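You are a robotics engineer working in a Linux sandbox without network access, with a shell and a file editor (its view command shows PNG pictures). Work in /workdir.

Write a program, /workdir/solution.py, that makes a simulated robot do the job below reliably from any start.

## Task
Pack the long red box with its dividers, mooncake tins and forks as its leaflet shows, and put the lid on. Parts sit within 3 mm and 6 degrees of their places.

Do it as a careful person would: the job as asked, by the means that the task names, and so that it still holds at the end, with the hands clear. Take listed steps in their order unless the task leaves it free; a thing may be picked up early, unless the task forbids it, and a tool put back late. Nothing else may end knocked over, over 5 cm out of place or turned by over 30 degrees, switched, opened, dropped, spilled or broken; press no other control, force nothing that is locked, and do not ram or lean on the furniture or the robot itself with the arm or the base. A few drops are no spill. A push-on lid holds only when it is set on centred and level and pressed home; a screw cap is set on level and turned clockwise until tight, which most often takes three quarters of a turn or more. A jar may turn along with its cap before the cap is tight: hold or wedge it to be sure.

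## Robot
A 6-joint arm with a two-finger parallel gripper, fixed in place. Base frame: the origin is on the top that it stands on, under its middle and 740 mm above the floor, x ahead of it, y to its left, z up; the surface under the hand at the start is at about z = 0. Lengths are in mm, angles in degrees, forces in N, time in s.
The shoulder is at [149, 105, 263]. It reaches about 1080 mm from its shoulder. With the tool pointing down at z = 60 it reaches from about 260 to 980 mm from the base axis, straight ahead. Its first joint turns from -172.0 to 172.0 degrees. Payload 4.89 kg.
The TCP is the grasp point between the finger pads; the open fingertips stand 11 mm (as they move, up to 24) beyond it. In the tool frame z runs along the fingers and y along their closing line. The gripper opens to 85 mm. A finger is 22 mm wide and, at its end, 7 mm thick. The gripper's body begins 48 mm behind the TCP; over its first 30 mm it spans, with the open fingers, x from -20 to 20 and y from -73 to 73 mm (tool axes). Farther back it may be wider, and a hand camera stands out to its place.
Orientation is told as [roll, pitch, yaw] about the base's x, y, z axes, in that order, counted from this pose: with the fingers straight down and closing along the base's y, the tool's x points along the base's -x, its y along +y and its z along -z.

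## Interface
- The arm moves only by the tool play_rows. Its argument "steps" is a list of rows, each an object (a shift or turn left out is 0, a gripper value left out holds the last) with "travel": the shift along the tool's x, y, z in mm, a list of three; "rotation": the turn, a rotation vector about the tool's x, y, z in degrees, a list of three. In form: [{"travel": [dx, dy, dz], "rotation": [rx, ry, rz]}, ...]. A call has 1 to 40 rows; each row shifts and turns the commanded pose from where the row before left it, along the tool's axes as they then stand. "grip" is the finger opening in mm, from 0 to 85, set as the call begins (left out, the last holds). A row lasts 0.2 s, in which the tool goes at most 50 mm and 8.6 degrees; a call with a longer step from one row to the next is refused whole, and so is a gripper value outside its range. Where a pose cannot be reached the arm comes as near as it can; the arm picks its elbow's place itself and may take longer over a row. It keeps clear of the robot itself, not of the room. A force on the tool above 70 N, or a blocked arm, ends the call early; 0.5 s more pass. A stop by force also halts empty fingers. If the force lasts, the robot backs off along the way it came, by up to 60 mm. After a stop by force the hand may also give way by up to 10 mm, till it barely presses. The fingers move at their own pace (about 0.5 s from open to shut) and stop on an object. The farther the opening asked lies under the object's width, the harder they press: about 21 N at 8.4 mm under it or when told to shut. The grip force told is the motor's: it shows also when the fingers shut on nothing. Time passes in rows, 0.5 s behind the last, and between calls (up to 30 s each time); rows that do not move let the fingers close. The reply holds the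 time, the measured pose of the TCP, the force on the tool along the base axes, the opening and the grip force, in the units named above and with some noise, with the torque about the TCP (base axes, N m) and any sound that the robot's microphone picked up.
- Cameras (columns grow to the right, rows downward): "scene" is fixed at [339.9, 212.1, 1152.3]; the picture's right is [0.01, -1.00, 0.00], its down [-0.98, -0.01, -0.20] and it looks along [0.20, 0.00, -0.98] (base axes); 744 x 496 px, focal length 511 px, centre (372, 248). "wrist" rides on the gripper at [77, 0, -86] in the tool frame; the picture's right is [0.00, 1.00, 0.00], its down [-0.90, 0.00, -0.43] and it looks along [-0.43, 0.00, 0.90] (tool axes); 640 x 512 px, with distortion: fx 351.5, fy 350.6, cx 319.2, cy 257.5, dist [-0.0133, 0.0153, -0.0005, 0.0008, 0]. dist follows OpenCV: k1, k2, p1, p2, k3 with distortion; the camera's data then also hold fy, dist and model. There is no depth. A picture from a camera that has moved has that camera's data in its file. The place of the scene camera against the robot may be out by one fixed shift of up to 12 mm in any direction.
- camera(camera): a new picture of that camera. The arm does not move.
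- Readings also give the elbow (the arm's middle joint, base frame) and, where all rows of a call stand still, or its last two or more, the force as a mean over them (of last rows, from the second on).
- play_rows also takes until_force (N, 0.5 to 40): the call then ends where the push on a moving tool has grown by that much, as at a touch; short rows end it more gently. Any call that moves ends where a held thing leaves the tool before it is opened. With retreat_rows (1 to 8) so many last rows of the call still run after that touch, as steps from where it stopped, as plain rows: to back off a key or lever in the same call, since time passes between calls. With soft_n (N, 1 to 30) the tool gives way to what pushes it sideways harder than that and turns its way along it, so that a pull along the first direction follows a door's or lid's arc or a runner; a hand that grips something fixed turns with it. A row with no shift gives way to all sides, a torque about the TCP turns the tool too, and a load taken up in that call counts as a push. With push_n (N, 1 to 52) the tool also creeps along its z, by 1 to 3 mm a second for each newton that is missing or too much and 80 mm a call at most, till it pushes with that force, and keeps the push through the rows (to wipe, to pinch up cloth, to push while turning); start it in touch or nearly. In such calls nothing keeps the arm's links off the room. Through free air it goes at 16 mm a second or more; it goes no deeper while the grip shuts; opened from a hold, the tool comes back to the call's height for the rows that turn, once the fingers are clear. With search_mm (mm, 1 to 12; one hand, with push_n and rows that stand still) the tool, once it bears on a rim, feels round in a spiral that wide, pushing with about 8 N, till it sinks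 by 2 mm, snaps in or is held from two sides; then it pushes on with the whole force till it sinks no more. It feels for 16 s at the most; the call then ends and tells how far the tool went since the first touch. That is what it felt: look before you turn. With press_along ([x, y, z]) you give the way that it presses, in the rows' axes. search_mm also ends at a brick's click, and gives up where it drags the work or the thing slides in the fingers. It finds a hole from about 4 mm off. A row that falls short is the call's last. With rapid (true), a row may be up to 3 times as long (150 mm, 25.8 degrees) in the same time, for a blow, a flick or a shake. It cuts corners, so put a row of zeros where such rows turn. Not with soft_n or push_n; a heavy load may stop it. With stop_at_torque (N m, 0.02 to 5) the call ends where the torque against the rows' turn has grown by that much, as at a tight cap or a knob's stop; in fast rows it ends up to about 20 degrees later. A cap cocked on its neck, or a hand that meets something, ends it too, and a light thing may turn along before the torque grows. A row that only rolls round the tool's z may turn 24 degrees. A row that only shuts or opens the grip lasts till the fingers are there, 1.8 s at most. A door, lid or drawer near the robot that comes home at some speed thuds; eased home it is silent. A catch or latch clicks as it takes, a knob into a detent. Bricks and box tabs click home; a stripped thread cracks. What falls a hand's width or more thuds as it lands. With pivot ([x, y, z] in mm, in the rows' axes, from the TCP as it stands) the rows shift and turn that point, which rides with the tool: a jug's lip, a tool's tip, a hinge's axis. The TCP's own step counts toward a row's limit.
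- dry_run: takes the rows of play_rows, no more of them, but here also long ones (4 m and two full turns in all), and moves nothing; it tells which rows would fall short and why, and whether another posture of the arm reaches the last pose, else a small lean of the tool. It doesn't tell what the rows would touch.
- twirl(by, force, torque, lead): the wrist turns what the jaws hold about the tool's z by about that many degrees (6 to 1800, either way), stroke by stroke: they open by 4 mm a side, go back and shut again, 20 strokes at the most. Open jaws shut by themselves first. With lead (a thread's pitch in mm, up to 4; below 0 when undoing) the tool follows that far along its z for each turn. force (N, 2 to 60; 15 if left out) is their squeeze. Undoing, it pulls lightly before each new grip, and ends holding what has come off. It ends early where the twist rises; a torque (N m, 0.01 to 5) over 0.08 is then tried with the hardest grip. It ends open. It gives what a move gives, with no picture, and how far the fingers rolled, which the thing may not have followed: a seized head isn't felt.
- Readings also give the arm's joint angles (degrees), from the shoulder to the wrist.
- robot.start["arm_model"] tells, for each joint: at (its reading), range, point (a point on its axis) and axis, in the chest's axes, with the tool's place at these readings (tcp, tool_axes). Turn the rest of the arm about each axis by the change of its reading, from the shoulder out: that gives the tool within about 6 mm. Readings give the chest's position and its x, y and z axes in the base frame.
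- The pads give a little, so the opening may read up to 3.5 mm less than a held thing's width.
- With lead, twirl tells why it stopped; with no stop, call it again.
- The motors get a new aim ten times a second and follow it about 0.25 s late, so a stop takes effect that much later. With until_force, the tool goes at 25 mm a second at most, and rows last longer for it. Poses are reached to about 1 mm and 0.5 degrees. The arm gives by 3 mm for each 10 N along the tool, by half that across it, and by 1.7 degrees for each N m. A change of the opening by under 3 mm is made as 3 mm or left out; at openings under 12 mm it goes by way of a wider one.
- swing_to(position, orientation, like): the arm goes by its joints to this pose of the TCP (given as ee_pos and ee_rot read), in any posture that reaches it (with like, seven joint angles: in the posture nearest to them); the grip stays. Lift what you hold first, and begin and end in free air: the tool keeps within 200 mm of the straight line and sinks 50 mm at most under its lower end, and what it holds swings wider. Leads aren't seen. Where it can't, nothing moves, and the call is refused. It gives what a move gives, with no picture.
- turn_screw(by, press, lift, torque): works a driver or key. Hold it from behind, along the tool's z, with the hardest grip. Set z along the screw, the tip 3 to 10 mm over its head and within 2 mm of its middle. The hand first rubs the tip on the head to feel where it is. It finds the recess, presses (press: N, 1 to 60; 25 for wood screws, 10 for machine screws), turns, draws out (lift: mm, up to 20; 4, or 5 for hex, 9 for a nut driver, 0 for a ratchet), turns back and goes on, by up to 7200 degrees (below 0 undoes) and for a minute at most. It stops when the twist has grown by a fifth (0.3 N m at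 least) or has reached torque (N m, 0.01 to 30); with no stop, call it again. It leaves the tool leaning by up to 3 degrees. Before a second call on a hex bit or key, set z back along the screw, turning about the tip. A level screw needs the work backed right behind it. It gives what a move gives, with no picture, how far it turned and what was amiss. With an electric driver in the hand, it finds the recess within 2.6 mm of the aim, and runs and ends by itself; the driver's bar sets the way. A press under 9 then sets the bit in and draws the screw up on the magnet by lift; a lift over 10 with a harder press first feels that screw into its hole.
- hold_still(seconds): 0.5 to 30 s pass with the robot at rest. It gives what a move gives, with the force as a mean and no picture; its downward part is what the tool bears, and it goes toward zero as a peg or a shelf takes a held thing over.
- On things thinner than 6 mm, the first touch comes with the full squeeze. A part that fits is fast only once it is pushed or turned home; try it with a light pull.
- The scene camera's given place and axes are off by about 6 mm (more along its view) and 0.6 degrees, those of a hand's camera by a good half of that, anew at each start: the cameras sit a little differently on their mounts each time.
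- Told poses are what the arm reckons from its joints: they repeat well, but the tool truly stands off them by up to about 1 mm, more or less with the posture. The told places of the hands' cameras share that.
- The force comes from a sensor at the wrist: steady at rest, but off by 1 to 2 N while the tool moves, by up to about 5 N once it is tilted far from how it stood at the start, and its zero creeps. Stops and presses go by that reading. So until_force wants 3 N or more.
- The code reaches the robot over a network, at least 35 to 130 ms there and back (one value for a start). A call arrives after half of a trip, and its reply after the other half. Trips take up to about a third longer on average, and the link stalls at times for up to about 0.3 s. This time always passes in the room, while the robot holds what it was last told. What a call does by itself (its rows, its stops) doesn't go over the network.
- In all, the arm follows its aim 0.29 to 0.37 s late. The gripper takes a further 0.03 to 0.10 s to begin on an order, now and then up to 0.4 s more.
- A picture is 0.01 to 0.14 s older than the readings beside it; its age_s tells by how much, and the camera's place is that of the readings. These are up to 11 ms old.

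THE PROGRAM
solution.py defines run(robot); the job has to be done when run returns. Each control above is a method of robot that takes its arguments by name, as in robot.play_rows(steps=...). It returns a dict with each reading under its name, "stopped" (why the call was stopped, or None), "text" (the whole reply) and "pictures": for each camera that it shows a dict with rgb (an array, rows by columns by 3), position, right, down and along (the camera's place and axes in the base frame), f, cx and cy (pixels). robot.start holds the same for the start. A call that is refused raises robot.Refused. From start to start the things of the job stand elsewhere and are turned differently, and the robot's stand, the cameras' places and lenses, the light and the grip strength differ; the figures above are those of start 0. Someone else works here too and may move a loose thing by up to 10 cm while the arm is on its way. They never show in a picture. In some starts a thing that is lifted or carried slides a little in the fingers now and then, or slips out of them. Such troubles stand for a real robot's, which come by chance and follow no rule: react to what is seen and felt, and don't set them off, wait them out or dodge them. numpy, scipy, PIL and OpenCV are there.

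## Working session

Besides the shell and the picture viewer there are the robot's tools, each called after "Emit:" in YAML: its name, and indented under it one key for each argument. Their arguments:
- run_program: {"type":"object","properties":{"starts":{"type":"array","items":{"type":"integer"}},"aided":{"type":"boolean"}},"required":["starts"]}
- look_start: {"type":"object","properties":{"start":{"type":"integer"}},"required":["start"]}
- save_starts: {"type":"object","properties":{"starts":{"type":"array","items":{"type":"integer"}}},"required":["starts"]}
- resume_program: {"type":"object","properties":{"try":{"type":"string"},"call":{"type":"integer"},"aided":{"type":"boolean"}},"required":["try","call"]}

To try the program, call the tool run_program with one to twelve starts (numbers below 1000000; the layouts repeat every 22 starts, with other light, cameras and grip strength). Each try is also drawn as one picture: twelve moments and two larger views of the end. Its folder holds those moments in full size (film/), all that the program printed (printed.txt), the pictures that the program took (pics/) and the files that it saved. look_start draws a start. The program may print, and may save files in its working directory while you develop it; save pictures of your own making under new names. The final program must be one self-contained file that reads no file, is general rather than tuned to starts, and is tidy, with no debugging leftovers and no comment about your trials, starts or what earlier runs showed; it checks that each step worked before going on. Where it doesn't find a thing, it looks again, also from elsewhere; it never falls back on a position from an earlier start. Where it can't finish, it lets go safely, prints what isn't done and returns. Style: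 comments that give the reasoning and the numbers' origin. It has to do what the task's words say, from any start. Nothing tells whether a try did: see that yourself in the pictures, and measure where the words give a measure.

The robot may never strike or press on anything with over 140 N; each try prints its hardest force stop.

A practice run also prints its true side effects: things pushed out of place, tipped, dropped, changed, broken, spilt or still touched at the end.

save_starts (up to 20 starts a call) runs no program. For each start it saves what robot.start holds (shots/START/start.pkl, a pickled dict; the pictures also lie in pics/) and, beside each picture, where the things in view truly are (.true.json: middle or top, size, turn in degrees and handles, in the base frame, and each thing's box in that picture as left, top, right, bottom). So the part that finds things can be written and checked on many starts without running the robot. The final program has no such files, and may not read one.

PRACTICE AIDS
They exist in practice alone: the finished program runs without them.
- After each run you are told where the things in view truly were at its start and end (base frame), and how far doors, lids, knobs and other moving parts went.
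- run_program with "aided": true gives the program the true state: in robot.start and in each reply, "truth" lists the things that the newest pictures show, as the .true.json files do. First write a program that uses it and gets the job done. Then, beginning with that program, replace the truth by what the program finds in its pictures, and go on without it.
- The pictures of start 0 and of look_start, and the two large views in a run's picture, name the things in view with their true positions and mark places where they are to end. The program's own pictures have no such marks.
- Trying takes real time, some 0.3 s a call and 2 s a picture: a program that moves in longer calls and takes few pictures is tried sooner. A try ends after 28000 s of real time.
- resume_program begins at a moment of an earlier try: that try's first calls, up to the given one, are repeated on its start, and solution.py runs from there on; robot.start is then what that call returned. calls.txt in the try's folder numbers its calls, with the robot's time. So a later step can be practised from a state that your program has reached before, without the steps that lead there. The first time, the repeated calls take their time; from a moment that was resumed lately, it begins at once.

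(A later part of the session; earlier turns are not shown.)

```bash
cd /workdir/dev; cat p1_core.py
```

```text
"""Pack the mooncake gift box as its leaflet shows, and put the lid on.

The leaflet's steps: long divider, three short dividers, gold and red tins,
blue and green tins, fork carton, lid.  Every part goes through one cycle:
look at it from close by, grip it, measure how it sits in the fingers, measure
the box, lower the part under a force guard, let go, and measure where it
stands.  A part that is not in its place goes through the cycle again.

Lengths are in mm, angles in degrees, forces in N.  Poses are 4 x 4 matrices in
the robot's base frame, where the table top is z = 0.  A thing's own frame lies
in the middle of its underside, with x along its length or its lettering.
"""
import contextlib
import itertools

import cv2
import numpy as np
from scipy.ndimage import gaussian_filter1d, minimum_filter1d
from scipy.sparse.csgraph import connected_components
from scipy.spatial import ConvexHull, cKDTree
from scipy.spatial.transform import Rotation


class Trouble(Exception):
    """A step did not work; the caller looks again and retries."""


# --------------------------------------------------------------------------
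# Poses
# --------------------------------------------------------------------------

inv = np.linalg.inv
norm = np.linalg.norm


def pose(x=0.0, y=0.0, z=0.0, yaw=0.0, pitch=0.0, roll=0.0):
    result = np.eye(4)
    result[:3, :3] = Rotation.from_euler('xyz', [roll, pitch, yaw], degrees=True).as_matrix()
    result[:3, 3] = x, y, z
    return result


# The tool with its fingers straight down, closing along y.
DOWN = pose(pitch=180)


def apply(frame, points):
    return np.asarray(points, float) @ frame[:3, :3].T + frame[:3, 3]


def shifted(frame, x=0.0, y=0.0, z=0.0):
    """The frame moved along the base axes."""
    result = frame.copy()
    result[..., :3, 3] += x, y, z
    return result


def wrap(angle):
    return (angle + 180) % 360 - 180


def yaw_of(frame):
    return np.degrees(np.arctan2(frame[1, 0], frame[0, 0]))


def tilt_of(frame):
    return np.degrees(np.arccos(np.clip(frame[2, 2], -1, 1)))


def gap(a, b):
    """Distance and angle between two poses."""
    turn = Rotation.from_matrix(a[:3, :3].T @ b[:3, :3]).magnitude()
    return norm(a[:3, 3] - b[:3, 3]), np.degrees(turn)


def are_alike(poses, other, distance):
    """Which poses lie within that distance, or 25 degrees, of the other."""
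    return norm((poses - other)[:, :3] * (1, 1, 1, 0.6 / distance), axis=(1, 2)) < 0.6


def line(a, b, step):
    """Poses from a (left out) to b, at most step mm and step / 6 degrees apart."""
    distance, angle = gap(a, b)
    count = max(1, int(np.ceil(max(distance, 6 * angle) / step)))
    share = np.arange(1, count + 1)[:, None] / count
    turn = Rotation.from_matrix(a[:3, :3].T @ b[:3, :3]).as_rotvec()
    poses = np.tile(np.eye(4), (count, 1, 1))
    poses[:, :3, :3] = a[:3, :3] @ Rotation.from_rotvec(share * turn).as_matrix()
    poses[:, :3, 3] = a[:3, 3] + share * (b[:3, 3] - a[:3, 3])
    return poses


# --------------------------------------------------------------------------
# The arm's geometry
# --------------------------------------------------------------------------

class Kinematics:
    """Closed-form kinematics of the arm in the posture that it starts in.

    Shoulder, elbow and first wrist joint turn about parallel axes, so they form
    a planar chain; the hand hangs at a fixed offset to the left of that plane.
    """

    # The arm meets itself once the elbow is bent by 160 degrees (dry_run), and
    # below 12 degrees it is so nearly stretched that small steps swing it widely.
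    ELBOW = (12, 156)
    MAST = np.array([-85, -169])    # the axis of the robot's own mast

    def __init__(self, start):
        model = start['arm_model']
        point = np.array(model['point']) + start['chest position']
        left, across = np.array(model['axis'][1]), np.array(model['axis'][5])
        wrist = point[5] + across * ((point[6] - point[5]) @ across)

        def in_plane(a, b):
            return norm(np.cross(point[b] - point[a], left))

        self.origin = point[0]
        self.upper, self.fore = in_plane(1, 3), in_plane(3, 4)
        self.link = norm(wrist - point[5])
        self.offset = (wrist - point[0]) @ left
        self.hand = norm(np.array(model['tcp']) + start['chest position'] - wrist)
        self.limits = np.delete(np.array(model['range']), 2, axis=0) + [3, -3]
        self.limits[2] = self.ELBOW

    @staticmethod
    def plane(q1):
        """Unit vectors ahead in the arm's plane and to the left of it."""
        cos, sin = np.cos(q1), np.sin(q1)
        return np.stack([cos, sin, 0 * q1], -1), np.stack([-sin, cos, 0 * q1], -1)

    def joints(self, tools):
        """Joint angles for an array of tool poses; NaN where out of reach."""
        axis_x, axis_z = tools[:, :3, 0], tools[:, :3, 2]
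        wrist = tools[:, :3, 3] - self.hand * axis_z - self.origin
        with np.errstate(invalid='ignore'):
            q1 = (np.arctan2(wrist[:, 1], wrist[:, 0])
                  - np.arcsin(self.offset / norm(wrist[:, :2], axis=1)))
            ahead, left = self.plane(q1)
            link = np.cross(axis_z, left)
            link /= norm(link, axis=1)[:, None]
            end = wrist - self.link * link
            reach, rise = (end * ahead).sum(1), end[:, 2]
            q3 = np.arccos((reach ** 2 + rise ** 2 - self.upper ** 2 - self.fore ** 2)
                           / (2 * self.upper * self.fore))
            q2 = np.arctan2(reach, rise) - np.arctan2(self.fore * np.sin(q3),
                                                      self.upper + self.fore * np.cos(q3))
            q4 = q2 + q3 + np.arctan2(link[:, 2], (link * ahead).sum(1))
            q5 = np.arccos((axis_z * left).sum(1))
            q6 = np.arctan2(-(axis_x * np.cross(axis_z, link)).sum(1), -(axis_x * link).sum(1))
            q = np.degrees(np.stack([q1, q2, q3, q4, q5, q6], 1))
            # 90 mm keeps the wrist housing in front of the base column.
            good = ((q >= self.limits[:, 0]) & (q <= self.limits[:, 1])).all(1) & (reach > 90)
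        q[~good | self.meets_mast(q)] = np.nan
        return q

    def meets_mast(self, q):
        """The distances are where dry_run refuses; the forearm is thickest at its ends."""
        elbow, end, _, left = self.chain(q)
        share = np.linspace(0, 1, 11)
        forearm = elbow[:, None, :2] + share[:, None] * (end - elbow)[:, None, :2]
        least = np.interp(share, (0.2, 0.3, 0.6, 0.7), (87, 70, 70, 94))
        return ((norm(forearm - self.MAST, axis=2) < least).any(1)
                | (norm((elbow + 60 * left)[:, :2] - self.MAST, axis=1) < 112))

    def chain(self, q):
        """Elbow, forearm's end, wrist link's direction and the plane's left."""
        q = np.radians(q)
        ahead, left = self.plane(q[:, 0])

        def along(angle):
            return ahead * np.sin(angle)[:, None] + np.outer(np.cos(angle), [0, 0, 1])

        elbow = self.origin + self.upper * along(q[:, 1])
        end = elbow + self.fore * along(q[:, 1] + q[:, 2])
        return elbow, end, along(np.pi / 2 + q[:, 1] + q[:, 2] - q[:, 3]), left

    def tools(self, q):
        """Tool poses for an array of joint angles."""
        _, end, link, left = self.chain(q)
        q5, q6 = np.radians(q[:, 4:5]), np.radians(q[:, 5:6])
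        axis_z = left * np.cos(q5) + np.cross(left, link) * np.sin(q5)
        axis_x = -link * np.cos(q6) - np.cross(axis_z, link) * np.sin(q6)
        tcp = end + self.offset * left + self.link * link + self.hand * axis_z
        poses = np.tile(np.eye(4), (len(q), 1, 1))
        poses[:, :3] = np.stack([axis_x, np.cross(axis_z, axis_x), axis_z, tcp], 2)
        return poses

    def radius(self, point):
        return norm(np.asarray(point)[:2] - self.origin[:2])


def fingertip(opening):
    """How far the fingertips stand beyond the TCP.

    Each finger swings on a 57.5 mm link, which gives the 11 mm told for the
    open hand and the 24 mm at which shut fingers touch the table.
    """
    return np.sqrt(57.5 ** 2 - (opening / 2 - 5.5) ** 2) - 33


def hand_spheres(opening):
    """The hand as spheres (x, y, z, radius) in the tool frame.

    The fingers are traced closely, as they work next to other things.  The
    rest is measured in scene pictures and has about 5 mm to spare.
    """
    half, tip = opening / 2, fingertip(opening)
    knee = np.array([56 + opening * 0.07, -64 - opening * 0.28])
    knuckle = np.array([half + 25, tip - 51])
    outline = [(half + 1, tip - 1, 1), (half + 6, tip - 1, 1), (half + 6, tip - 9, 4),
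               (half + 8, tip - 19, 6), (half + 10, tip - 30, 6), (half + 15, tip - 41, 8),
               (*knuckle, 9), (*(knuckle + knee) / 2, 9), (*knee, 10)]
    fingers = [(x * (11 - min(radius, 4)), side * y, z, radius)
               for y, z, radius in outline for side in (-1, 1) for x in (-1, 0, 1)]
    body = [(0, 0, z, 44) for z in (-100, -135, -170, -205)]
    return np.array(fingers + body + [(0, 0, -242, 58), (83, 0, -97, 27), (55, 0, -108, 16),
                                      (-44, 0, -100, 32)], float)


class Solid:
    """An obstacle: a block, or a cylinder about its z, that stands on its frame."""

    def __init__(self, frame, size, is_round=False):
        self.into = inv(frame)
        self.half = np.array(size, float) / 2
        self.is_round = is_round

    def distance(self, points):
        local = np.abs(apply(self.into, points) - [0, 0, self.half[2]])
        if self.is_round:
            out = np.stack([norm(local[..., :2], axis=-1), local[..., 2]], -1) - self.half[1:]
        else:
            out = local - self.half
        return norm(np.maximum(out, 0), axis=-1) + np.minimum(out.max(-1), 0)

    def hides(self, eye, points, or_backs=False):
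        """Which points lie behind the solid's block (or else before it), to within a millimetre."""
        middle = np.array([0, 0, self.half[2]])
        return is_blocked(apply(self.into, eye) - middle, apply(self.into, points) - middle,
                          -self.half - 1, self.half + 1)[not or_backs]


# The table, and the robot's own plate, base column and mast as the pictures show them.
FIXED_SOLIDS = [Solid(pose(z=-100), (4000, 4000, 100)),
                Solid(pose(21, -40.5, 68), (262, 355, 34)),
                Solid(pose(60, 0, 100), (160, 160, 240), True),
                Solid(pose(*Kinematics.MAST, 100), (90, 90, 1200), True)]


def clearance(kin, tools, opening, solids, load=None):
    """Least distance from the arm, hand and load to the solids, for each tool pose.

    It is minus infinity for a pose out of reach.  load holds points of a carried
    thing in the tool frame.
    """
    q = kin.joints(tools)
    reachable = ~np.isnan(q[:, 0])
    result = np.full(len(tools), -np.inf)
    if not reachable.any():
        return result
    tools = tools[reachable]
    spheres = hand_spheres(opening)
    if load is not None:
        spheres = np.vstack([spheres, np.column_stack([load, np.zeros(len(load))])])
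    hand = spheres[:, :3] @ tools[:, :3, :3].transpose(0, 2, 1) + tools[:, None, :3, 3]
    elbow, end, _, left = kin.chain(q[reachable])
    # The forearm and the two wrist housings are about 45 mm in radius; 58 leaves a margin.
    links = np.stack([end + (elbow - end) * share for share in (0, 0.2, 0.4, 0.6, 0.8)]
                     + [end + left * side for side in (-20, 65, kin.offset)], 1)
    least = np.min([(solid.distance(hand) - spheres[:, 3]).min(1)
                    for solid in FIXED_SOLIDS + solids], 0)
    for solid in solids:
        least = np.minimum(least, solid.distance(links).min(1) - 58)
    # Pointing down, the forearm reaches 90 mm past its end, and it has to clear the loose things.
    least = np.minimum(least, end[:, 2] - 155)
    # The upper arm (radius 62) runs beside the plane, on the same side as the hand.
    upper = (elbow - kin.origin)[:, None]
    away = hand - (kin.origin + kin.offset * left)[:, None]
    share = np.clip((away * upper).sum(2, keepdims=True) / kin.upper ** 2, 0, 1)
    own = (norm(away - share * upper, axis=2) - spheres[:, 3]).min(1) - 62
    result[reachable] = np.minimum(least, own)
    return result


# --------------------------------------------------------------------------
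# Moving
# --------------------------------------------------------------------------

class Arm:
    """Moves the tool.  Rows always start from the measured pose, so errors don't add up."""

    FAST = 45           # mm a row; the limits are 50 mm and 8.6 degrees
    TOUCH = 6.0         # N; the moving sensor's noise reaches 4 N
    MARGIN = 12         # mm kept from everything while travelling
    LOOSE = 67          # just over the lid's knob, which is the tallest of the job's things

    def __init__(self, robot):
        self.robot = robot
        self.kin = Kinematics(robot.start)
        self.read(robot.start)

    def read(self, reply):
        self.reply = reply
        self.tool = pose(*reply['ee_pos'], *reply['ee_rot'][::-1]) @ DOWN
        self.opening = reply['opening']
        self.force = np.array(reply.get('mean force', reply['wrist_force']))

    def play(self, poses, rest=2, **options):
        """Runs through the poses and rests; tells whether the call was stopped early.

        Two still rows let the lagging arm settle, which pictures need.
        """
        rows, last = [], self.tool
        for target in poses:
            step = inv(last) @ target
            rows.append({'travel': step[:3, 3].tolist(),
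                         'rotation': Rotation.from_matrix(step[:3, :3]).as_rotvec(degrees=True).tolist()})
            last = target
        rows += [{'travel': [0, 0, 0]}] * rest
        for first in range(0, len(rows), 40):
            self.read(self.robot.play_rows(steps=rows[first:first + 40], **options))
            if self.reply['stopped']:
                return True
        return False

    def grip(self, opening):
        self.play([], rest=3, grip=float(opening))

    def move(self, goal, step=15):
        """A straight move through free air."""
        if self.play(line(self.tool, goal, step)) or gap(self.tool, goal)[0] > 6:
            raise Trouble(f"a move ended early: {self.reply['stopped'] or 'out of reach'}")

    def settle(self, goal):
        """Moves to the goal and takes out the millimetre that a move may miss by."""
        for _ in range(4):
            distance, angle = gap(self.tool, goal)
            if distance < 0.3 and angle < 0.17:
                break
            self.move(goal, 10)

    def feel(self, goal, step, limit=TOUCH):
        """Moves straight until something pushes back; tells whether it got to the goal.

        The force stop also trips on noise.  That happens anywhere, whereas a real
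        obstacle stops the tool twice at the same place.
        """
        stopped_at = None
        while self.play(line(self.tool, goal, step), until_force=limit):
            if 'as much as was asked' not in self.reply['stopped']:
                raise Trouble(f"a guarded move ended: {self.reply['stopped']}")
            if gap(self.tool, goal)[0] < 2.5:
                break
            if stopped_at is not None and gap(self.tool, stopped_at)[0] < 1.5:
                return False
            stopped_at = self.tool
        return True

    def raised(self, tool, height):
        """The pose lifted to that height, and drawn in or out as far as reach requires."""
        out = tool[:2, 3] - self.kin.origin[:2]
        lift = max(0, height - tool[2, 3])
        for share in (0, 0.3, -0.3, 0.7, -0.7, 1.2):
            lifted = shifted(tool, *(-share * lift * out / norm(out)), lift)
            if not np.isnan(self.kin.joints(lifted[None])).any():
                return lifted
        return None

    def crossing(self, a, b, bow):
        """Poses from a to b, turned as the joints would, which avoids the wrist's end stops.

        With bow 0 the TCP goes straight; with 1 it follows the joints' arc round the base.
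        """
        ends = self.kin.joints(np.array([a, b]))
        count = max(1, int(gap(a, b)[0] / self.FAST))
        while True:
            share = np.linspace(0, 1, count + 1)[:, None]
            poses = self.kin.tools(ends[0] + share * (ends[1] - ends[0]))
            straight = a[:3, 3] + share * (b[:3, 3] - a[:3, 3])
            poses[:, :3, 3] = straight + [bow, bow, 0] * (poses[:, :3, 3] - straight)
            longest = (np.array([gap(p, n) for p, n in zip(poses, poses[1:])]) / [self.FAST, 8]).max()
            if longest <= 1:
                return poses[1:]
            count = int(count * longest) + 1

    def arch(self, start, goal, room, lowest):
        """The lowest clear way up, across and down, or None; room gives the poses' clearance."""
        # Where an end lies closer to something than the margin, the way only must not get worse.
        need = np.minimum(room(np.array([start, goal])) - 1, self.MARGIN)
        lowest = max(min(start[2, 3], goal[2, 3]), lowest)
        for height in np.arange(lowest, max(520, lowest + 90), 15):
            a, b = self.raised(start, height), self.raised(goal, height)
            if a is None or b is None:
                continue
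            up, down = line(start, a, 25), line(b, goal, 25)
            if room(up).min() < need[0] or room(down).min() < need[1]:
                continue
            # Only a short crossing may be as tight as its ends.
            least = max(need.min(), 1) if gap(a, b)[0] < 60 else self.MARGIN
            for bow in (0, 0.5, 1):
                across = self.crossing(a, b, bow)
                between = np.concatenate([line(p, n, 15) for p, n in zip([a, *across], across)])
                if room(between).min() >= least:
                    # Each leg's last pose is repeated, as the lagging arm would cut the corner.
                    legs = (start, up), (a, across), (b, down)
                    return [p for first, leg in legs if max(gap(first, leg[-1])) > 0.05 or len(leg) > 1
                            for p in (*leg, leg[-1])]
        return None

    def sidestep(self, room):
        """A level step to where there is most room above: out from under the robot's plate, say."""
        need = min(room(self.tool[None])[0] - 1, self.MARGIN)

        def worth(end):
            if room(line(self.tool, end, 5)).min() < need:
                return -np.inf
            above = room(line(end, shifted(end, z=80), 10)).min()
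            return min(above, 2 * self.MARGIN) - 0.05 * gap(self.tool, end)[0]

        return max([self.tool] + [shifted(self.tool, *apply(pose(yaw=bearing), (length, 0, 0)))
                                  for length in (25, 50, 100) for bearing in range(0, 360, 30)], key=worth)

    def route(self, goal, solids, load=None):
        """A clear way to the goal, or None.  Low is best: what slips out then has least way to fall."""
        def room(poses):
            return clearance(self.kin, poses, max(self.opening, 0), solids, load)

        if room(goal[None])[0] < -2:
            return None
        # A loose thing may have been moved unseen, so the way passes over the tallest of them.
        hang = self.tool[2, 3] - apply(self.tool, [(0, 0, 24)] if load is None else load)[:, 2].min()
        way = self.arch(self.tool, goal, room, self.LOOSE + hang)
        if way is None:
            aside = self.sidestep(room)
            way = self.arch(aside, goal, room, self.LOOSE + hang)
            return way and [*line(self.tool, aside, 10), aside, *way]
        return way

    def travel(self, goal, solids, load=None):
        way = self.route(goal, solids, load)
        if way is None:
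            raise Trouble('there is no clear way for the arm')
        if self.play(way, rest=1) or gap(self.tool, goal)[0] > 10:
            raise Trouble(f"a move ended early: {self.reply['stopped'] or 'out of reach'}")
```

```bash
cd /workdir/dev; sed -n 1,400p p2_vision.py
```

```text
# --------------------------------------------------------------------------
# Pictures
# --------------------------------------------------------------------------

# The table's wood, which is the background of every thing.
WOOD = np.float32([190, 158, 115])


def twist(step):
    """The pose for a small shift (mm) and turn (rotation vector, degrees)."""
    result = pose(*step[:3])
    result[:3, :3] = Rotation.from_rotvec(step[3:], degrees=True).as_matrix()
    return result


def blur(image, sigma):
    return cv2.GaussianBlur(image, (0, 0), sigma)


def hues(rgb):
    """Shares of red and blue, which shadows hardly change, and a little of the brightness."""
    total = rgb.sum(-1) + 30
    return np.stack([(rgb[..., 0] + 10) / total, 2 * (rgb[..., 2] + 10) / total,
                     0.12 * np.log(total)], -1)


def is_blocked(eye, points, low, high):
    """Which lines of sight through the points cross a block, and which do so before the point."""
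    with np.errstate(divide='ignore', invalid='ignore'):
        a, b = (low - eye) / (points - eye), (high - eye) / (points - eye)
    enter, leave = np.minimum(a, b).max(-1), np.maximum(a, b).min(-1)
    return enter < leave, (enter < leave) & (enter < 1) & (leave > 0)


class View:
    """A picture without lens distortion.  Its fourth channel is 1 where the room is seen."""

    def __init__(self, picture, mount=np.eye(4)):
        self.told = pose(*picture['position'])
        axes = np.column_stack([picture['right'], picture['down'], picture['along']])
        self.told[:3, :3] = Rotation.from_matrix(axes).as_matrix()
        self.camera = self.told @ mount
        self.focal = picture['f']
        self.lens = np.array([[self.focal, 0, picture['cx']],
                              [0, picture.get('fy', self.focal), picture['cy']], [0, 0, 1]])
        rgb = picture['rgb'].astype(np.float32)
        maps = cv2.initUndistortRectifyMap(self.lens, np.array(picture.get('dist', [0.0] * 5)), None,
                                           self.lens, rgb.shape[1::-1], cv2.CV_32FC1)
        self.image = cv2.remap(np.dstack([rgb, np.ones_like(rgb[..., 0])]), *maps, cv2.INTER_CUBIC)
        np.clip(self.image, 0, 255, out=self.image)

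    @property
    def eye(self):
        return self.camera[:3, 3]

    def pixels(self, points):
        local = apply(inv(self.camera), points) @ self.lens.T
        return (local[..., :2] / np.maximum(local[..., 2:], 1)).astype(np.float32)

    def pixel_size(self, points):
        return norm(points - self.eye, axis=-1) / self.focal

    def hide(self, points, margin=3):
        """Masks what a convex thing covers."""
        mask = np.zeros(self.image.shape[:2], np.uint8)
        hull = cv2.convexHull(np.round(self.pixels(points)).astype(np.int32))
        cv2.fillConvexPoly(mask, hull, 1)
        cv2.polylines(mask, [hull], True, 1, 2 * margin)
        self.image[..., 3] *= 1 - mask

    def hide_hand(self, tool, opening):
        """Masks the fingers and the palm; their outlines are traced in wrist pictures."""
        half, tip = opening / 2, fingertip(opening)
        pad = [(11, half, tip), (11, half + 7, tip), (11, half, tip - 38), (11, half + 14, tip - 22),
               (11, half + 20, tip - 42)]
        links = [(19, half + 2, tip - 42), (19, half + 34, tip - 42), (19, 5, -66), (19, 75, -80)]
        for side in (-1, 1):
            for outline in (pad, links):
                self.hide(apply(tool, [(x * face, y * side, z)
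                                       for x, y, z in outline for face in (-1, 1)]))
        self.hide(apply(tool, list(itertools.product((-30, 32), (-40, 40), (-64, -80)))))

    def at(self, points):
        """Colours at a table of points, and whether they are seen."""
        values = cv2.remap(self.image, self.pixels(points), None, cv2.INTER_LINEAR)
        return values[..., :3], values[..., 3] > 0.95

    def balance(self):
        """Takes out the light's colour and strength, going by the table's wood."""
        rgb = self.image[::4, ::4, :3][self.image[::4, ::4, 3] > 0.95]
        wood = rgb[(norm((hues(rgb) - hues(WOOD))[:, :2], axis=1) < 0.08) & (rgb.sum(1) > 150)]
        if len(wood) > 500:
            self.image[..., :3] *= WOOD / np.median(wood, 0)
        return self

    def plan(self, frame, count, step):
        """The frame's xy plane as seen from above: (2 * count + 1) samples each way."""
        finer = int(np.clip(np.ceil(step / self.pixel_size(frame[:3, 3])), 1, 4))
        size = 2 * np.array(count) + 1
        first = -np.array(count) * step - step * (1 - 1 / finer) / 2
        grid = [[step / finer, 0, first[0]], [0, step / finer, first[1]], [0, 0, 1]]
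        warp = self.lens @ (inv(self.camera) @ frame)[:3, [0, 1, 3]] @ grid
        values = cv2.warpPerspective(self.image, warp, tuple(size * finer),
                                     flags=cv2.INTER_LINEAR | cv2.WARP_INVERSE_MAP)
        values = cv2.resize(values, tuple(size), interpolation=cv2.INTER_AREA)
        return values[..., :3], values[..., 3] > 0.95


# --------------------------------------------------------------------------
# What the things look like.  All sizes are measured in rectified close-ups.
# --------------------------------------------------------------------------

# Spreads of x, y, z, roll, pitch and yaw round a first guess.
FIXED = 1e-3
STANDING = 20, 20, FIXED, FIXED, FIXED, 10      # it stands on a known level
RESTING = 10, 10, 5, 5, 5, 10                   # it may also have caught on something


def strokes(text, x=0.0):
    """Polylines from 'x,y x,y ...; x,y ...', moved along x."""
    return [np.array([pair.split(',') for pair in part.split()], float) + [x, 0]
            for part in text.split(';')]


def scallops(radius, x=0.0):
    """The mooncake outline of twelve arcs; radius is that of their tips."""
    angle = np.radians(np.arange(0, 360.1, 2.5))
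    length = radius * (0.9 + 0.1 * np.abs(np.cos(6 * angle)))
    return np.column_stack([x + length * np.cos(angle), length * np.sin(angle)])


def rectangle(x, y):
    return np.array([(x, y), (-x, y), (-x, -y), (x, -y), (x, y)], float)


def relief(image, seen, fine, coarse):
    """Local contrast alone, so that glare and shadow drop out; the widths are in samples."""
    mask = np.float32(seen)

    def mean(values, width):
        return blur(values * mask, width) / np.maximum(blur(mask, width), 1e-3)

    band = mean(image, fine) - mean(image, coarse)
    # Less than 2 % of the ink's contrast is noise.
    return mask * band / np.sqrt(mean(band ** 2, 2 * coarse) + 0.02 ** 2)


class Pattern:
    """A template for searching a level plane; features turns a plan view into its like."""

    def __init__(self, template, features, level, step):
        self.template, self.features, self.level, self.step = template, features, level, step

    def spot(self, view, frame, radius, yaws, most=1):
        """The likeliest places round the frame, as (likeness, frame), the best first."""
        shape = self.template.shape[1::-1]
        corner = np.array(shape) // 2
        count = int(radius / self.step + norm(corner))
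        plan = self.features(*view.plan(frame @ pose(z=self.level), (count, count), self.step))
        hits = []
        for yaw in yaws:
            turned = cv2.warpAffine(plan, cv2.getRotationMatrix2D((count, count), yaw, 1),
                                    plan.shape[:2], borderMode=cv2.BORDER_REPLICATE)
            # Likeness is 1 for the same pattern at the same contrast, so faint ones don't count.
            spread = (cv2.blur(turned ** 2, shape) - cv2.blur(turned, shape) ** 2
                      + self.template.var((0, 1)))[corner[1]:-corner[1], corner[0]:-corner[0]]
            likeness = (cv2.matchTemplate(turned, self.template, cv2.TM_CCOEFF)
                        * 2 / (np.atleast_3d(spread).sum(2) * np.prod(shape)))
            x, y = np.meshgrid(*[np.arange(c - count, count - c + 1) * self.step for c in corner])
            likeness[np.hypot(x, y) > radius] = -1
            for _ in range(most):
                _, best, _, (column, row) = cv2.minMaxLoc(likeness)
                cv2.circle(likeness, (column, row), int(corner[1]), -1, -1)
                hits.append((best, frame @ pose(yaw=yaw) @ pose(x[row, column], y[row, column])))
        kept = []
        for hit in sorted(hits, key=lambda hit: -hit[0]):
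            if len(kept) < most and not any(
                    (np.abs(inv(other) @ hit[1])[:2, 3] < corner * self.step).all() for _, other in kept):
                kept.append(hit)
        return kept


class Kind:
    """A kind of thing: its size and colour, and how it is searched for."""

    is_round = False
    STILL_THERE = 0.55      # where a thing is expected, a match that glare has halved will do

    def __init__(self, name, size, colour):
        self.name, self.size, self.colour = name, np.array(size, float), np.float32(colour)

    def __str__(self):
        return self.name

    def places(self, step, margin):
        """A grid in the thing's xy plane, out to a margin round it."""
        count = np.ceil((self.size[:2] / 2 + margin) / step)
        return np.dstack(np.meshgrid(*[np.arange(-n, n + 1) * step for n in count]))

    def covers(self, places, margin=0.0):
        if self.is_round:
            return norm(places[..., :2], axis=-1) < self.size[0] / 2 + margin
        return (np.abs(places[..., :2]) < self.size[:2] / 2 + margin).all(-1)

    def spot(self, view, centre, radius, most):
        """Candidates within a radius of the centre and on its level, as (likeness, frame)."""
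        return self.pattern.spot(view, pose(*centre), radius, self.yaws, most)

    def corners(self):
        if self.is_round:
            angle = np.radians(np.arange(0, 360, 30))
            outline = np.column_stack([np.cos(angle), np.sin(angle)]) * self.size[:2] / 2
        else:
            outline = rectangle(*self.size[:2] / 2)[:4]
        return np.array([(x, y, z) for x, y in outline for z in (0, self.size[2])])

    def solid(self, frame):
        return Solid(frame, self.size, self.is_round)


class Printed(Kind):
    """A thing that is measured by the print on its top."""

    GOOD = 0.65             # correlation with the print; other things stay under 0.55
    yaws = range(0, 360, 6)
    turns = [turn + nudge for turn in (0, 180) for nudge in range(-9, 10, 3)]

    def __init__(self, name, size, colour, ink, lines, detail, bare=0):
        """lines holds (width, polylines); detail is the step at which the print is sampled;
        bare is the radius of a middle part that is left out."""
        super().__init__(name, size, colour)
        self.contrast, self.lines, self.detail = np.float32(ink) - self.colour, lines, detail
        places = self.places(detail, 0)
        self.print = self.inked(places)
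        self.face = self.covers(places, -1.2) & (norm(places, axis=-1) >= bare)
        self.points = np.dstack([places, np.full(self.face.shape, self.size[2])])
        places = self.places(2.5 * detail, -2)
        self.pattern = Pattern(relief(self.inked(places), self.covers(places), 1.2, 3),
                               lambda rgb, seen: relief(self.inkiness(rgb), seen, 0.8, 3),
                               self.size[2], 2.5 * detail)

    def inked(self, places):
        """How much ink each place bears; drawn eight times as fine, for true line widths."""
        step = (places[0, 1, 0] - places[0, 0, 0]) / 8
        canvas = np.zeros(np.array(places.shape[:2]) * 8, np.uint8)
        for width, polylines in self.lines:
            curves = [np.int32(np.round((curve - places[0, 0]) / step + 3.5)) for curve in polylines]
            cv2.polylines(canvas, curves, False, 1, max(1, round(width / step) - 1))
        return cv2.resize(np.float32(canvas), places.shape[1::-1], interpolation=cv2.INTER_AREA)

    def inkiness(self, rgb):
        return rgb @ self.contrast / (self.contrast @ self.contrast)

    def evidence(self, view, frame, reach, screens=()):
        """Compares the picture with the print, both blurred to match the reach (pixels)."""
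        top = frame @ pose(z=self.size[2])
        rgb, seen = view.plan(top, np.array(self.face.shape[::-1]) // 2, self.detail)
        seen &= self.face
        if seen.sum() < 0.15 * self.face.sum():
            return NO_EVIDENCE
        pixel = view.pixel_size(top[:3, 3]) / self.detail
        sigma = max(0.4 * reach * pixel, 0.7)
        found = relief(self.inkiness(rgb), seen, sigma, sigma + 5)
        wanted = relief(blur(self.print, pixel), seen, sigma, sigma + 5)
        seen = cv2.erode(np.uint8(seen), None) > 0
        slope = np.dstack(np.gradient((found + wanted) / 2, self.detail)[::-1])[seen]
        points, found, wanted = self.points[seen], found[seen], wanted[seen]
        # A point that rises moves across the plan view, away from the camera.
        ray = points - apply(inv(frame), view.eye)
        normals = np.column_stack([slope, -(slope * ray[:, :2]).sum(1) / ray[:, 2]])
        quality = found @ wanted / (norm(found) * norm(wanted) + 1e-6)
        # Blurred neighbours tell the same, so they share their weight.
        return points, normals / sigma, (wanted - found) / sigma, quality

    def measure(self, view, frame, radius=12):
        """The frame of a level thing near the guess, and the quality of the match."""
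        frame = self.pattern.spot(view, frame, radius, self.turns)[0][1]
        return fit(self, [view], frame, reaches=(4, 3, 2, 2))[:2]

    def afloat(self, views, centre):
        """Frames of such things near the centre that show their print to the views, at any height."""
        for view in views[:3]:
            for _, guess in self.spot(view, (*centre[:2], 20), 200, 3):
                frame, quality = self.measure(view, guess)
                if quality < 0.15:
                    continue
                frame = fit(self, [view], frame, (20, 20, 20, 8, 8, 10), (16, 12, 8, 5, 3))[0]
                # One view leaves the distance open.
                ray = apply(frame, (0, 0, self.size[2])) - view.eye
                frame = max((shifted(frame, *ray * step / ray[2]) for step in range(-30, 31, 3)),
                            key=lambda moved: sum(self.evidence(each, moved, 5)[3] for each in views))
                frame = fit(self, views, frame, (10, 10, 10, 20, 20, 10), (12, 8, 8, 5, 5, 3, 2))[0]
                if np.median([self.evidence(each, frame, 2)[3] for each in views]) > self.GOOD - 0.1:
                    yield frame


class Tin(Printed):
    GOOD = 0.8              # a tin gives 0.85 to 0.99, the ring of another kind up to 0.7
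    is_round = True
    yaws = 0, 45, 90, 135
    turns = range(0, 360, 10)

    def __init__(self, name, colour, ink, lettering):
        super().__init__(f'{name} tin', (51, 51, 42), colour, ink,
                         [(2.1, [scallops(21.1)]), (1.6, strokes(lettering))], 0.5)

    def has_hue(self, view, frame):
        """Whether the ground inside the ring has about this tin's hue, which glare leaves as it is."""
        ground = np.pad(scallops(16.5), ((0, 0), (0, 1)), constant_values=self.size[2])
        tint = np.median(view.at(apply(frame, [ground]))[0][0], 0)
        return tint.std() > 3 and np.corrcoef(tint, self.colour)[0, 1] > 0.5

    def spot(self, view, centre, radius, most):
        return [(likeness, frame) for likeness, frame in super().spot(view, centre, radius, 12)
                if likeness > 0.25 and self.has_hue(view, frame)][:most]

    def measure(self, view, frame, radius=12):
        """The ring fits every 30 degrees and every kind of tin, so the lettering decides."""
        frame = super().measure(view, frame, radius)[0]
        rivals = [(tin, frame @ pose(yaw=turn))
                  for tin in TINS if tin.has_hue(view, frame) for turn in range(0, 360, 30)]
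        tin, frame = max(rivals, key=lambda rival: rival[0].evidence(view, rival[1], 1)[3],
                         default=(None, frame))
        return fit(self, [view], frame, reaches=(2, 2))[:2] if tin is self else (frame, 0.0)


class Carton(Printed):
    """Wood grain passes for dark print, so the carton's print is told by its redness."""

    GOOD = 0.76             # the carton gives 0.83 or more, the grain up to 0.65

    def __init__(self, lettering):
        super().__init__('fork carton', (122, 24, 38), (235, 220, 185), (170, 60, 50),
                         [(0.8, [rectangle(58.4, 9.5)]), (1.6, strokes(lettering))], 0.5)
        # Scaled down, faint patterns sink into what counts as noise.
        self.pattern.features = lambda rgb, seen: relief(0.3 * self.inkiness(rgb), seen, 0.8, 3)

    def inkiness(self, rgb):
        redness = np.float32([1, -1.1, 0])
        return rgb @ redness / (self.contrast @ redness)


class Plain(Kind):
    """A thing that is measured by the outline of its blocks."""

    GOOD = 0.55             # share of the outline that is found within a pixel
    HEIGHT = FIXED          # how far its height may seem off

    def __init__(self, name, size, colour, channel, blocks=None):
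        """channel weighs red, green and blue so that the thing outshines what is round it;
        blocks holds the lowest and the highest corner of each."""
        super().__init__(name, size, colour)
        self.channel = np.float32(channel)
        self.blocks = np.array(blocks or [self.corners()[[4, 1]]], float)
        edges = []
        for number, (low, high) in enumerate(self.blocks):
            for axis, first, second in itertools.product(range(3), (-1, 1), (-1, 1)):
                along, a, b = np.roll(np.eye(3), -axis, 0) * [[1], [first], [second]]
                half = (high - low) / 2
                # Each sample is averaged along its edge and stays off the corners.
                span = min(1.5, half[axis] / 5)
                last = half[axis] - 3 * span
                for s in np.linspace(-last, last, max(5, int(last / 2))):
                    edges.append([(low + high) / 2 + half * (a + b) + s * along,
                                  along * span, a, b, [number] * 3])
        self.points, self.along, self.side_a, self.side_b, owner = np.array(edges).transpose(1, 0, 2)
        self.owner = owner[:, 0]

    def shine(self, rgb):
        return rgb @ self.channel

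    def evidence(self, view, frame, reach, screens=()):
        """Looks for the outline within the reach (pixels); screens are solids that may hide it."""
        eye = apply(inv(frame), view.eye)
        ray = self.points - eye
        keep = (ray * self.side_a).sum(1) * (ray * self.side_b).sum(1) < 0
        for number, (low, high) in enumerate(self.blocks):
            keep &= (self.owner == number) | ~is_blocked(eye, self.points, low, high)[0]
        for solid in screens:
            keep &= ~solid.hides(view.eye, apply(frame, self.points))
        if not keep.any():
            return NO_EVIDENCE
        points, along, ray = self.points[keep], self.along[keep], ray[keep]
        normals = np.cross(along, ray)
        outward = np.sign((normals * (self.side_a + self.side_b)[keep]).sum(1))
        normals *= (outward / norm(normals, axis=1))[:, None]
        pixel = (norm(ray, axis=1) / view.focal)[:, None]
        offsets = np.arange(-reach - 2.5, reach + 2.6, 0.25)
        across = points[:, None] + (normals * pixel)[:, None] * offsets[:, None]
        samples = [view.at(apply(frame, across + k * along[:, None])) for k in (-1, -0.5, 0, 0.5, 1)]
        profile = np.mean([self.shine(rgb) for rgb, _ in samples], 0)
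        seen = np.all([visible for _, visible in samples], 0)
        fall = -4 * gaussian_filter1d(profile, 3, order=1)
        fall[~minimum_filter1d(seen, 21) | (np.abs(offsets) > reach)] = 0
        # Of two edges the nearer counts for more.
        peak = (fall * (1 - 0.5 * (offsets / reach) ** 2)).argmax(1)
        rows = np.arange(len(peak))
        for _ in range(3):
```

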